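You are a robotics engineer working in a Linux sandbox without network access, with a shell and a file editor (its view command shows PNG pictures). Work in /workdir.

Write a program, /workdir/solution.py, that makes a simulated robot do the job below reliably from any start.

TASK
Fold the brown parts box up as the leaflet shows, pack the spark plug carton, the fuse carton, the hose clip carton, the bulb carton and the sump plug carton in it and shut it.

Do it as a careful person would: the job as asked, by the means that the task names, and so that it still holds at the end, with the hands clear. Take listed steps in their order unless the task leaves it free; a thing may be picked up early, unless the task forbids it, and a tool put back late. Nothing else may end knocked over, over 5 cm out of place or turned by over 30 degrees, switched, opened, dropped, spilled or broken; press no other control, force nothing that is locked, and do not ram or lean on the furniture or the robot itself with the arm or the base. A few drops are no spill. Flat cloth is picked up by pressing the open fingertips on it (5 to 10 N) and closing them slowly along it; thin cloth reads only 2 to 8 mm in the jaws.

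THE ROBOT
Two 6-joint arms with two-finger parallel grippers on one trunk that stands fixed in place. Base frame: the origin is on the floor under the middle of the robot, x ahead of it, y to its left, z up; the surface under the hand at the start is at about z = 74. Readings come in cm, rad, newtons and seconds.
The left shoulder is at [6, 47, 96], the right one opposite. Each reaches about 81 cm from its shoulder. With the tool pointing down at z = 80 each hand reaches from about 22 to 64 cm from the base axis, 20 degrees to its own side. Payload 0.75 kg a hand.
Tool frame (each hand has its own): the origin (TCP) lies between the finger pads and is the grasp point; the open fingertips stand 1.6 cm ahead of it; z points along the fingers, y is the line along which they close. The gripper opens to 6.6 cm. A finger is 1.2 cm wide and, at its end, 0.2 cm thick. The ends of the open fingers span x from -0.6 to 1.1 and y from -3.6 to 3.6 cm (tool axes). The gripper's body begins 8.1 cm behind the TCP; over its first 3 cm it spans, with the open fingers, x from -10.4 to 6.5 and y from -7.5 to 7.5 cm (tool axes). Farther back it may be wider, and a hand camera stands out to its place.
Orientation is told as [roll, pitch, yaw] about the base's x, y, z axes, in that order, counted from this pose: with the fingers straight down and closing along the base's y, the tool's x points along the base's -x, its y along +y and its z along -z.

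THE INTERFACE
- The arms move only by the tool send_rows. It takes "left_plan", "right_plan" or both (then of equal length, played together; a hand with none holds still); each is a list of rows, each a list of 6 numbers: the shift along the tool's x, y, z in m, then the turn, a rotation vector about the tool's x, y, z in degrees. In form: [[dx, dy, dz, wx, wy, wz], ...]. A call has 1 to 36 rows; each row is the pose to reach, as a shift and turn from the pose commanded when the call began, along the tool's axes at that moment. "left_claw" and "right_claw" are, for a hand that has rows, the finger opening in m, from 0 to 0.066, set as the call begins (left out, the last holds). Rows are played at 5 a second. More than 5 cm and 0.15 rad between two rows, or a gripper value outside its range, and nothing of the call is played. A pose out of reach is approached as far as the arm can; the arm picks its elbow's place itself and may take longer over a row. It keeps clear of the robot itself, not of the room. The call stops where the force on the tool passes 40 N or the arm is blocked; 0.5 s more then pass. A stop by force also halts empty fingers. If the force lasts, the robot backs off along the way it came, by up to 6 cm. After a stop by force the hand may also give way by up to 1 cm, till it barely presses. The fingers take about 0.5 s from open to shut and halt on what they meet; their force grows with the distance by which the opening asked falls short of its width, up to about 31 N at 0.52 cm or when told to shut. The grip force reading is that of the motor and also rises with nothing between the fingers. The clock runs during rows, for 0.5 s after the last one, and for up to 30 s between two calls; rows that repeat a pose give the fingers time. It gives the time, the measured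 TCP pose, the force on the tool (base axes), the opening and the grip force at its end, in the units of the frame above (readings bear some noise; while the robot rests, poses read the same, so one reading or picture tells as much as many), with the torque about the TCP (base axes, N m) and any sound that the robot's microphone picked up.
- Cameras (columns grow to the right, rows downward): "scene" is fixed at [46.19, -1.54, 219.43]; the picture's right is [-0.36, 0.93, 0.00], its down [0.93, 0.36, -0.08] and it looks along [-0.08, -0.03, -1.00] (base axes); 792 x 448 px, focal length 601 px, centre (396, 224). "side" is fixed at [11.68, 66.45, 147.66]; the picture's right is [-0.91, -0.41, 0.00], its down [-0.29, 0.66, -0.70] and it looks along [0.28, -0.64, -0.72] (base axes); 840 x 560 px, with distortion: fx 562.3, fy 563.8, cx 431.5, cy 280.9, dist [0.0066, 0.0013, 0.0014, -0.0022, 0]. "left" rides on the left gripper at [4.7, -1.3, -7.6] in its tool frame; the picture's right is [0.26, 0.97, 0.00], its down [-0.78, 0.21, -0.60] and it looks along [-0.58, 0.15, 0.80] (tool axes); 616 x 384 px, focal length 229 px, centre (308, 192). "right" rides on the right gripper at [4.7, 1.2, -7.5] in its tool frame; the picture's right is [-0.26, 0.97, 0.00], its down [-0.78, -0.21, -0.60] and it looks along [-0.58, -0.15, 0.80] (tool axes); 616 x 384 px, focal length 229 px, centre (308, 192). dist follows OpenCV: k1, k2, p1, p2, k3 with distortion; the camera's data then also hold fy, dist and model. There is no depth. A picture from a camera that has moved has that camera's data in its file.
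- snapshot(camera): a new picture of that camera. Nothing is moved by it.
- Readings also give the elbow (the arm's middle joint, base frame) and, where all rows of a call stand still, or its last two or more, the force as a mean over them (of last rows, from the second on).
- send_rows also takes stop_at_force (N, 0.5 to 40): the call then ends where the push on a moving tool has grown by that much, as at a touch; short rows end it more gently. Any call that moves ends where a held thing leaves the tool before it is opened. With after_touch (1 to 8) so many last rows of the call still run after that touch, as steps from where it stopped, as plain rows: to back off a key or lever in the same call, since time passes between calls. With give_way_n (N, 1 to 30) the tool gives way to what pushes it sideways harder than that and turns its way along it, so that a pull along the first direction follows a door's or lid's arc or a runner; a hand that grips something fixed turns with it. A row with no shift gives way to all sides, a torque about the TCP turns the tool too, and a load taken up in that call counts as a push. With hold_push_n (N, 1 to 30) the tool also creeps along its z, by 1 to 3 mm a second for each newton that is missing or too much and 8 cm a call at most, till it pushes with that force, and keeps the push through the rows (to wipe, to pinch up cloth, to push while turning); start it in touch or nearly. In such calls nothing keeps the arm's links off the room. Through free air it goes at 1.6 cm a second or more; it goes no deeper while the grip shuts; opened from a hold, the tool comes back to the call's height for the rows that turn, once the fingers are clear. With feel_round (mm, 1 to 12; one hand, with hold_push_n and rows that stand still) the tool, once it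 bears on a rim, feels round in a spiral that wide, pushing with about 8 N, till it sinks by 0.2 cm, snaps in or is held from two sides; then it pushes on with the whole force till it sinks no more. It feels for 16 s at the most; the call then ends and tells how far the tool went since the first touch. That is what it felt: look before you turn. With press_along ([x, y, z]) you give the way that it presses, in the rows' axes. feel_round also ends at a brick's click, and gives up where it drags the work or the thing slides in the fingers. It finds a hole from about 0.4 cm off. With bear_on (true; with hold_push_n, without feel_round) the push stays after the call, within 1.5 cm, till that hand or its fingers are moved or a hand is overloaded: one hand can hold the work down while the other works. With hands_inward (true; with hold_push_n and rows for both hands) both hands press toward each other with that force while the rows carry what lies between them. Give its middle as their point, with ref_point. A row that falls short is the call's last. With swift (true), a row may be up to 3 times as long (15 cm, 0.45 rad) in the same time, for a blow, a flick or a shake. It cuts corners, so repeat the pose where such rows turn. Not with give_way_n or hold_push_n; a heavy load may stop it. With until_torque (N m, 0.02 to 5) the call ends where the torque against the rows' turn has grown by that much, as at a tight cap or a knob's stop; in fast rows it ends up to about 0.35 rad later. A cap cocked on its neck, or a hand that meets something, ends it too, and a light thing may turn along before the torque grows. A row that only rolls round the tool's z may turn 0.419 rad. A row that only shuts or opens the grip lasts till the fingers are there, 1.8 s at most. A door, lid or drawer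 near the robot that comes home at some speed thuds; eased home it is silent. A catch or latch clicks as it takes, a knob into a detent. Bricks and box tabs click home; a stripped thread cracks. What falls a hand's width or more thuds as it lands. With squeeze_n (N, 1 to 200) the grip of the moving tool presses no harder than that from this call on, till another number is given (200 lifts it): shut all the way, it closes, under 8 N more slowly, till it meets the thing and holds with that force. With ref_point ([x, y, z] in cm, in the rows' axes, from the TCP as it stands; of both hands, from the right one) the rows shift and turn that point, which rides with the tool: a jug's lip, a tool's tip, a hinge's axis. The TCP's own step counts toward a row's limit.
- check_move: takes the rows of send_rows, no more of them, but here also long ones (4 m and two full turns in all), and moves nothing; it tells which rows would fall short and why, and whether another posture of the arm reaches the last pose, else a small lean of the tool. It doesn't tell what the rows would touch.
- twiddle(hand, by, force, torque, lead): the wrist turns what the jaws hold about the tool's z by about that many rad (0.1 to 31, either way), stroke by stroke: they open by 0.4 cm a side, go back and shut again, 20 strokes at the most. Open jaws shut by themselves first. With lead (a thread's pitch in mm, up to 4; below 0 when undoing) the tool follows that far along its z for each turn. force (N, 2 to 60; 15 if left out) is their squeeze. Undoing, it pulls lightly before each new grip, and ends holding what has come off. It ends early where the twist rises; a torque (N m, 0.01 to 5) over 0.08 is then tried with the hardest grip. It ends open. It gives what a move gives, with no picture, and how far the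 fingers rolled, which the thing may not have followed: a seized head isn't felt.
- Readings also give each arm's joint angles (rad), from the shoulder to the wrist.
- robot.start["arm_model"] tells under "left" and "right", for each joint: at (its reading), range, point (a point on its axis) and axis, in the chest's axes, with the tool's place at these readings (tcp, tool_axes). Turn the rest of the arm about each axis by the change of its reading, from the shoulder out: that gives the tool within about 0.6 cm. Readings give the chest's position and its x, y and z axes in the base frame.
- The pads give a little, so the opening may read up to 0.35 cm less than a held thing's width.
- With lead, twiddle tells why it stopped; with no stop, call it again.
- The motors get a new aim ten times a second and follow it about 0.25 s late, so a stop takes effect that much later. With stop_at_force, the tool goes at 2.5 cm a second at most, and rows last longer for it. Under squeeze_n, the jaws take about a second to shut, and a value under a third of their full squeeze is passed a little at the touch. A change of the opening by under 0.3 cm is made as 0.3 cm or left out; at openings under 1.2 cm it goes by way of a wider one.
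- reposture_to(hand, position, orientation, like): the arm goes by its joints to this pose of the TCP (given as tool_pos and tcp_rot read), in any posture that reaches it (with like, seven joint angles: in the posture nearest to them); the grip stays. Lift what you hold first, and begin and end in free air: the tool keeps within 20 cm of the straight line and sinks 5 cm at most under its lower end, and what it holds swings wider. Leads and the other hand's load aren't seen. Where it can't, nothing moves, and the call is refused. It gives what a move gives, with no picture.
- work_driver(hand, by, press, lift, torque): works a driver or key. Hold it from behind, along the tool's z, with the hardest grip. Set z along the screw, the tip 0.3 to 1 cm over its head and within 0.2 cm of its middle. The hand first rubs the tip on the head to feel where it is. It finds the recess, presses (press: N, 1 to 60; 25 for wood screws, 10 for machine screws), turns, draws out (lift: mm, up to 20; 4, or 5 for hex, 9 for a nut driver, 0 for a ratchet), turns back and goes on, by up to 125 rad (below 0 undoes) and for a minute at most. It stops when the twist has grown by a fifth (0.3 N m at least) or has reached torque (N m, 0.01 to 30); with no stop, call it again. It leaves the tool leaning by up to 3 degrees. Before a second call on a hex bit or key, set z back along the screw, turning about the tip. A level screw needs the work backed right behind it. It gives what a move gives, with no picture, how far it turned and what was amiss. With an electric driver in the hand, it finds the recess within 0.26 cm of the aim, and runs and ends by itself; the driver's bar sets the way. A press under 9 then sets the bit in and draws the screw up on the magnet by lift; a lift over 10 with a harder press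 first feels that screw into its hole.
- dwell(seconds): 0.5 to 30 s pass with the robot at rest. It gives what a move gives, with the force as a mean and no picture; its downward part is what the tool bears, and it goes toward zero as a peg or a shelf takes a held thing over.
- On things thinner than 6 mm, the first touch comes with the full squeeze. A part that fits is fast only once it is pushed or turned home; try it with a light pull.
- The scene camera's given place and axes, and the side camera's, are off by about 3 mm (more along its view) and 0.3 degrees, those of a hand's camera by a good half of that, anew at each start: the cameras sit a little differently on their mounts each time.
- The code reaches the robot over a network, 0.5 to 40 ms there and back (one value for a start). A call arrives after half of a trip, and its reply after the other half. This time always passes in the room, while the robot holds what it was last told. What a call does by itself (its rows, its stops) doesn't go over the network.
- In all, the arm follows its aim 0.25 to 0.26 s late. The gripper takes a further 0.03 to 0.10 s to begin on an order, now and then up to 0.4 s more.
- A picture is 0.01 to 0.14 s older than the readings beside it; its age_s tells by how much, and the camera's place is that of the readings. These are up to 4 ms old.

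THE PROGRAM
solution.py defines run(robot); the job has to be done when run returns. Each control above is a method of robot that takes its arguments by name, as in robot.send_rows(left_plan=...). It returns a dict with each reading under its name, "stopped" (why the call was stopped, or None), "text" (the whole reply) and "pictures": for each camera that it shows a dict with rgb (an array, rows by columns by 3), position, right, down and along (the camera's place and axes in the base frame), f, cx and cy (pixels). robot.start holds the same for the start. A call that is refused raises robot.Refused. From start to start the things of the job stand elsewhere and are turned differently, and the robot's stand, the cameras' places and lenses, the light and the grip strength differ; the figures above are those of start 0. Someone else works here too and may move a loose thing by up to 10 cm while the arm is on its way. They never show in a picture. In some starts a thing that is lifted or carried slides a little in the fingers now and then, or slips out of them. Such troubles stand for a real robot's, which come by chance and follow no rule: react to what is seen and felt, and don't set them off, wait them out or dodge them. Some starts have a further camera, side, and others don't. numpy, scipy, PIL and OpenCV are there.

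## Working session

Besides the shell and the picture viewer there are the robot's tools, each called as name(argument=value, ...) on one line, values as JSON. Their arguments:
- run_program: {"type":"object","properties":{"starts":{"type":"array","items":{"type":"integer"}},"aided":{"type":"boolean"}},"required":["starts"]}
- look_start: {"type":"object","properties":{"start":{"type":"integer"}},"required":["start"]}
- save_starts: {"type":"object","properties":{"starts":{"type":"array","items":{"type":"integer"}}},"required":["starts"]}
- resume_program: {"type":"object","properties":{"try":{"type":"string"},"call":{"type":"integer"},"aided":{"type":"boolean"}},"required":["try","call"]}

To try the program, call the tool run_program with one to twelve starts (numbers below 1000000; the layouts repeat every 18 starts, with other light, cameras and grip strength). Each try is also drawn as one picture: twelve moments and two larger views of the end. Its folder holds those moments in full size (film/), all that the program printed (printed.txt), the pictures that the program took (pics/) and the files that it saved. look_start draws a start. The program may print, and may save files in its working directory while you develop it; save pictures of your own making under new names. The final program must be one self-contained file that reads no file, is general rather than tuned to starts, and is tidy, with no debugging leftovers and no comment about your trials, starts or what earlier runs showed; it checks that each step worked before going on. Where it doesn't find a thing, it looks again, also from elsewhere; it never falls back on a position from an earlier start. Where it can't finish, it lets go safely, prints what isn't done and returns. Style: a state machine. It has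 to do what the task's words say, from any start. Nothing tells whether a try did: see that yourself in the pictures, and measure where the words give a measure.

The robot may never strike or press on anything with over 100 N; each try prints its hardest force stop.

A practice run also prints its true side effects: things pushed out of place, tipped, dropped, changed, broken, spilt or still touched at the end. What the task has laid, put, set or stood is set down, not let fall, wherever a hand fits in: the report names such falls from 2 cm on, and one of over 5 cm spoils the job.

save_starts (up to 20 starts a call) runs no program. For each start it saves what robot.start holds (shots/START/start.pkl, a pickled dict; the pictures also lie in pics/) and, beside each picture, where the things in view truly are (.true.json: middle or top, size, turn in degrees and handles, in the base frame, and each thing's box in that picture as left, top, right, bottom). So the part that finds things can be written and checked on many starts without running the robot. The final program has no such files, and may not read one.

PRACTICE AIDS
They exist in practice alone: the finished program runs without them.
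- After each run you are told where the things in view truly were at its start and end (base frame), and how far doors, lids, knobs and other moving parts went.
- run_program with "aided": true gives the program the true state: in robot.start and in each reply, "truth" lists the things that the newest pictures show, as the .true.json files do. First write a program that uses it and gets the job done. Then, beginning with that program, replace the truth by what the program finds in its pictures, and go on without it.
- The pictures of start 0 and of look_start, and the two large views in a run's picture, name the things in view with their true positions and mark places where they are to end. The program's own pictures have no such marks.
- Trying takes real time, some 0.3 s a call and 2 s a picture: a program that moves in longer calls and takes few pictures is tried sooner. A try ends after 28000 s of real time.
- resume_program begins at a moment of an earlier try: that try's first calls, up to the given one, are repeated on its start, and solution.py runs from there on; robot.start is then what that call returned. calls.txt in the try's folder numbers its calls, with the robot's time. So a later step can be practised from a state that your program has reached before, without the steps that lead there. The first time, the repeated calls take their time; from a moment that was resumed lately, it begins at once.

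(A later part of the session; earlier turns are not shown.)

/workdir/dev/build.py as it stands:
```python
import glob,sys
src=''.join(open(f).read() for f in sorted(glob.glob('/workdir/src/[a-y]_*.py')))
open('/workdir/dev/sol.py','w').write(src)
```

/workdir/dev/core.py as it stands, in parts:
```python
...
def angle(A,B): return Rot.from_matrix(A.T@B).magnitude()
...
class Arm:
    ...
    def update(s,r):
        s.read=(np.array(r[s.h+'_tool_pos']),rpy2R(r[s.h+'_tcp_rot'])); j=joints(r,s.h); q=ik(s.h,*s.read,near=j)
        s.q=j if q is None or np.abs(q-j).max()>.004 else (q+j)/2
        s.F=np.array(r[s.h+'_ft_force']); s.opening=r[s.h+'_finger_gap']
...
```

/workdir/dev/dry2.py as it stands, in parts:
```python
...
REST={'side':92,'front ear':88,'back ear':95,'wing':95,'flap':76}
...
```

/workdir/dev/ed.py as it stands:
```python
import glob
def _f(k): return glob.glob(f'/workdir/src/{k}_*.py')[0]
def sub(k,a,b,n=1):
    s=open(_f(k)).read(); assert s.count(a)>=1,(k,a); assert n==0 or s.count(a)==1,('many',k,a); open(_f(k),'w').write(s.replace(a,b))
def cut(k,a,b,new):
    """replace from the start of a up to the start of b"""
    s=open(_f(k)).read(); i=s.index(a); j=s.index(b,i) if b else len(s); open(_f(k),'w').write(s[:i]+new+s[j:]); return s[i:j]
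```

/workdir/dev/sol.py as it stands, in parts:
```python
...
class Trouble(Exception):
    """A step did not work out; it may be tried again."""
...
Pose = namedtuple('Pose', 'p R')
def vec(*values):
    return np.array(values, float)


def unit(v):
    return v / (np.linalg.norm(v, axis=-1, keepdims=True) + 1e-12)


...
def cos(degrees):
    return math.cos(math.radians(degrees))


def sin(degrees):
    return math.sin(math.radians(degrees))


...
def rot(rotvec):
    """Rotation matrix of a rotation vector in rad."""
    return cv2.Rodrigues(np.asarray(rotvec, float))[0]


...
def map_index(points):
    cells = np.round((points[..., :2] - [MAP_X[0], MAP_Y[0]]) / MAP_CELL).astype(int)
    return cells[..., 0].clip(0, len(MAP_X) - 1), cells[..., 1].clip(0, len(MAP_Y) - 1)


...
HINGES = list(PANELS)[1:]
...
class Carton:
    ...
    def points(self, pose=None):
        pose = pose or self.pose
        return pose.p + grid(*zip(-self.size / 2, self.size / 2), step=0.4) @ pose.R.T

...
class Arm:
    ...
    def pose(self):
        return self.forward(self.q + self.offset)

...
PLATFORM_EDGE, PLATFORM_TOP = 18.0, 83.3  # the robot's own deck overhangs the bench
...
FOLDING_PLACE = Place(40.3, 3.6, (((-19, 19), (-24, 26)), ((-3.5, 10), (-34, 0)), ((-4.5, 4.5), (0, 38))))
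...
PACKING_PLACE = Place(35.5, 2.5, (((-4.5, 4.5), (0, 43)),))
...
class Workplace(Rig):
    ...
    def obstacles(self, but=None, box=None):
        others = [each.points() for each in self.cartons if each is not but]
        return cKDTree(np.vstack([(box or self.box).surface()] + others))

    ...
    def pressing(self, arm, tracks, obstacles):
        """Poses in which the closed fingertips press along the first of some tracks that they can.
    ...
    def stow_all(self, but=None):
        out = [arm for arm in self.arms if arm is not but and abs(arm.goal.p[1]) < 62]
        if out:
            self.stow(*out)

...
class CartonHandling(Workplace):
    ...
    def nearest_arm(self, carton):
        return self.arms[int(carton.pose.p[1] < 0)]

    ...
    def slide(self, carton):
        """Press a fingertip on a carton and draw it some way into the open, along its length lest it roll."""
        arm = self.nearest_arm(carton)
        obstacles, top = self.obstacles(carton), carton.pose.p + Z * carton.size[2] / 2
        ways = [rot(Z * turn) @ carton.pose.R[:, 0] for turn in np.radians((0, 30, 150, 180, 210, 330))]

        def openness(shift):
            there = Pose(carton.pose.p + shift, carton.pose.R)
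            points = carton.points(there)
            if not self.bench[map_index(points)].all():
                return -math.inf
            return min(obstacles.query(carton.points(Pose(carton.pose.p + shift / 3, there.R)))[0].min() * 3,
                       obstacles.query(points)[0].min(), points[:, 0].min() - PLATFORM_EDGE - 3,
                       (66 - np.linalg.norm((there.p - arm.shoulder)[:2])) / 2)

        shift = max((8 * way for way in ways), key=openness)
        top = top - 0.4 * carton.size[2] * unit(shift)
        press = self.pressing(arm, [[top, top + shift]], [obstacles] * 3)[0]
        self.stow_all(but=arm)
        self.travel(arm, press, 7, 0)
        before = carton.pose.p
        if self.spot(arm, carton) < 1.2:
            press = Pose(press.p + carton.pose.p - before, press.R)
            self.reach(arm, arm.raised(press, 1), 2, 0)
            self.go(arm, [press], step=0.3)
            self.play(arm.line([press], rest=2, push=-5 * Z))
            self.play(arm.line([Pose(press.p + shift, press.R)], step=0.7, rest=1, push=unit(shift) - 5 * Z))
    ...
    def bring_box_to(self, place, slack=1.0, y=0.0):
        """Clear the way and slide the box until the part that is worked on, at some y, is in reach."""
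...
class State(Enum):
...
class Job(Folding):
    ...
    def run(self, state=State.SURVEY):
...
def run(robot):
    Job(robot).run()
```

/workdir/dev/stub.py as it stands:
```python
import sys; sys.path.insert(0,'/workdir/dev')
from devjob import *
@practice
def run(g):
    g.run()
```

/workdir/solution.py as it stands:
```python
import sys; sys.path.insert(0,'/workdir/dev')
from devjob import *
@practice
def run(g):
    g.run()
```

```bash
cd /workdir/dev; python - <<'E'
from ed import *
sub('e',"""        shift = max((8 * way for way in ways), key=openness)
        top = top - 0.4 * carton.size[2] * unit(shift)
        press = self.pressing(arm, [[top, top + shift]], [obstacles] * 3)[0]
""","""        shifts = sorted((8 * way for way in ways), key=openness, reverse=True)[:2]
        tracks = [top + ahead * unit(shift) + [0 * shift, shift] for shift in shifts for ahead in (-0.9, 0, 0.9)]
        press, end = self.pressing(arm, tracks, [obstacles] * 3)
        shift = end.p - press.p
""")
E
python build.py; cat > dry3.py <<'E'
"""dry runs with cartons displaced at random"""
from dry2 import *
class R(Dry):
    def __init__(s,n,seed): super().__init__(n); s.rng=np.random.default_rng(seed); s.note=''
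    def find_blank(s):
        super().find_blank(); r=s.rng; e=vec(*r.normal(0,.4,2),0)
        for c in s.cartons: c.pose=Pose(c.pose.p+e,c.pose.R)
        c=s.cartons[r.integers(5)]; obs=s.obstacles(c)
        for _ in range(50):
            a=r.uniform(0,6.28); P=Pose(c.pose.p+r.uniform(4,10)*vec(math.cos(a),math.sin(a),0),rot(Z*r.normal(0,.3))@c.pose.R); pts=c.points(P)
            if obs.query(pts)[0].min()>.8 and s.bench[map_index(pts)].all() and pts[:,0].min()>19 and np.linalg.norm((P.p-s.nearest_arm(c).shoulder)[:2])<64: c.pose=P; s.note=f'{c.name} -> {P.p} yaw {math.degrees(math.atan2(P.R[1,0],P.R[0,0])):.0f}'; break
    def sides(s): s.bring_box_to(FOLDING_PLACE); s.stow_all(); s.box.angle.update({h:v for h in HINGES for k,v in {**REST,'front':90,'top':90,'inner':90}.items() if h==k or h[-len(k)-1:]==' '+k}); s.bring_box_to(PACKING_PLACE,1.2); s.box.angle['back']=43; return State.PACK
    def shut(s): return State.DONE
import io,contextlib
for seed in range(int(sys.argv[1]),int(sys.argv[2])):
    g=R(seed%18,seed); o=io.StringIO()
    with contextlib.redirect_stdout(o): g.run()
    t=o.getvalue(); print(seed,seed%18,'OK' if 'packed and shut' in t else 'FAIL '+' '.join(re.findall('Could not.*',t)),g.note,[m for m in g.moves if 'SLIDE' in m],len(g.moves),flush=True)
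E
python dry2.py 0 4 13 | cut -c1-250; (python dry3.py 0 54 > /tmp/r1.txt 2>&1 &); timeout 500 python dry3.py 54 108 > /tmp/r2.txt 2>&1; cat /tmp/r1.txt /tmp/r2.txt | grep -c OK;  cat /tmp/r1.txt /tmp/r2.txt | grep -v "OK.*\[\] " | cut -c1-220
```

```text
start 4
   sides t 212 apart 3.6 low 3.4 plat 1.9 leaf 61.7 q1 0.98 cart 3.5 
        leaf sides:1845 bring_box_to:1310 clear_room:1304 set_aside:1260 transfer:1194 row 3/5
   pack t 163 apart 24.0 low 9.2 plat 1.2 leaf 60.4 q1 1.08 cart 4.9 
        plat pack:1919 pack_carton:1340 set_aside:1261 slide:1288 row 3/4
The box is folded, packed and shut.
  t 967 calls 510 pics 115 cpu 22 ['spark plug:l:0.2', 'hose clip:l:0.7', 'spark plug:l:1.7', 'fuse:l:2.2', 'hose clip:l:0.2', 'SLIDE bulb', 'bulb:r:1.9', 'sump plug:r:1.4']
start 13
The box is folded, packed and shut.
  t 1009 calls 540 pics 121 cpu 31 ['fuse:l:0.1', 'SLIDE hose clip', 'SLIDE hose clip', 'hose clip:l:0.3', 'SLIDE spark plug', 'SLIDE spark plug', 'spark plug:l:2.1', 'fuse:l:2.2', 'hose clip:l:0.3', 'bulb:r:2.0', 'sump plug:r:1.4']
108
4 4 OK sump plug -> [ 49.  -36.7  75.1] yaw -117 ['SLIDE bulb'] 8
13 13 OK  ['SLIDE hose clip', 'SLIDE hose clip', 'SLIDE spark plug', 'SLIDE spark plug'] 11
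22 4 OK sump plug -> [ 38.2 -46.3  75.1] yaw -145 ['SLIDE bulb'] 8
31 13 OK hose clip -> [26.4 30.6 75.2] yaw -70 ['SLIDE spark plug', 'SLIDE spark plug'] 9
36 0 OK hose clip -> [34.9 41.7 75.2] yaw 150 ['SLIDE spark plug'] 9
40 4 OK hose clip -> [55.2 23.7 75.2] yaw -19 ['SLIDE bulb'] 8
49 13 OK spark plug -> [58.3 14.8 75.1] yaw -83 ['SLIDE hose clip', 'SLIDE hose clip'] 10
58 4 OK sump plug -> [ 44.7 -31.5  75.1] yaw -121 ['SLIDE bulb'] 9
67 13 OK hose clip -> [26.1 26.1 75.2] yaw -94 ['SLIDE hose clip', 'SLIDE spark plug', 'SLIDE spark plug'] 10
76 4 OK hose clip -> [60.5 19.5 75.2] yaw -30 ['SLIDE bulb'] 8
82 10 OK sump plug -> [ 60.8 -41.1  75.1] yaw 31 ['SLIDE fuse'] 7
85 13 OK hose clip -> [23.3 36.4 75.2] yaw -106 ['SLIDE spark plug', 'SLIDE spark plug', 'SLIDE hose clip'] 9
94 4 OK fuse -> [33.  45.7 75. ] yaw -18 ['SLIDE bulb'] 8
103 13 OK bulb -> [ 48.8 -52.2  75.1] yaw 45 ['SLIDE hose clip', 'SLIDE hose clip', 'SLIDE spark plug', 'SLIDE spark plug'] 11
```

```bash
cd /workdir/dev; python - <<'E'
from ed import *
cut('e',"        ways = [rot(Z * turn)","        press, end =",'''        shifts = [8 * rot(Z * turn) @ carton.pose.R[:, 0] for turn in np.radians((0, 30, 150, 180, 210, 330))]
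        points = carton.points()
        shifts = [shift for shift in shifts if self.bench[map_index(points + shift)].all()]
        if not shifts:
            raise Trouble(f'there is no room to slide the {carton.name} carton')

        def openness(shift):
            return min(obstacles.query(points + shift / 3)[0].min() * 3, obstacles.query(points + shift)[0].min(),
                       (points + shift)[:, 0].min() - PLATFORM_EDGE - 3,
                       (66 - np.linalg.norm((top + shift - arm.shoulder)[:2])) / 2)

        tracks = [top + ahead * unit(shift) + [0 * shift, shift]
                  for shift in sorted(shifts, key=openness, reverse=True)[:2] for ahead in (-0.9, 0, 0.9)]
''')
E
python build.py; python dry2.py 0 4 13 | tail -4 | cut -c1-250; cp stub.py ../solution.py
```

```text
  t 967 calls 510 pics 115 cpu 20 ['spark plug:l:0.2', 'hose clip:l:0.7', 'spark plug:l:1.7', 'fuse:l:2.2', 'hose clip:l:0.2', 'SLIDE bulb', 'bulb:r:1.9', 'sump plug:r:1.4']
start 13
The box is folded, packed and shut.
  t 1009 calls 540 pics 121 cpu 26 ['fuse:l:0.1', 'SLIDE hose clip', 'SLIDE hose clip', 'hose clip:l:0.3', 'SLIDE spark plug', 'SLIDE spark plug', 'spark plug:l:2.1', 'fuse:l:2.2', 'hose clip:l:0.3', 'bulb:r:2.0', 'sump plug:r:1.4']
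```

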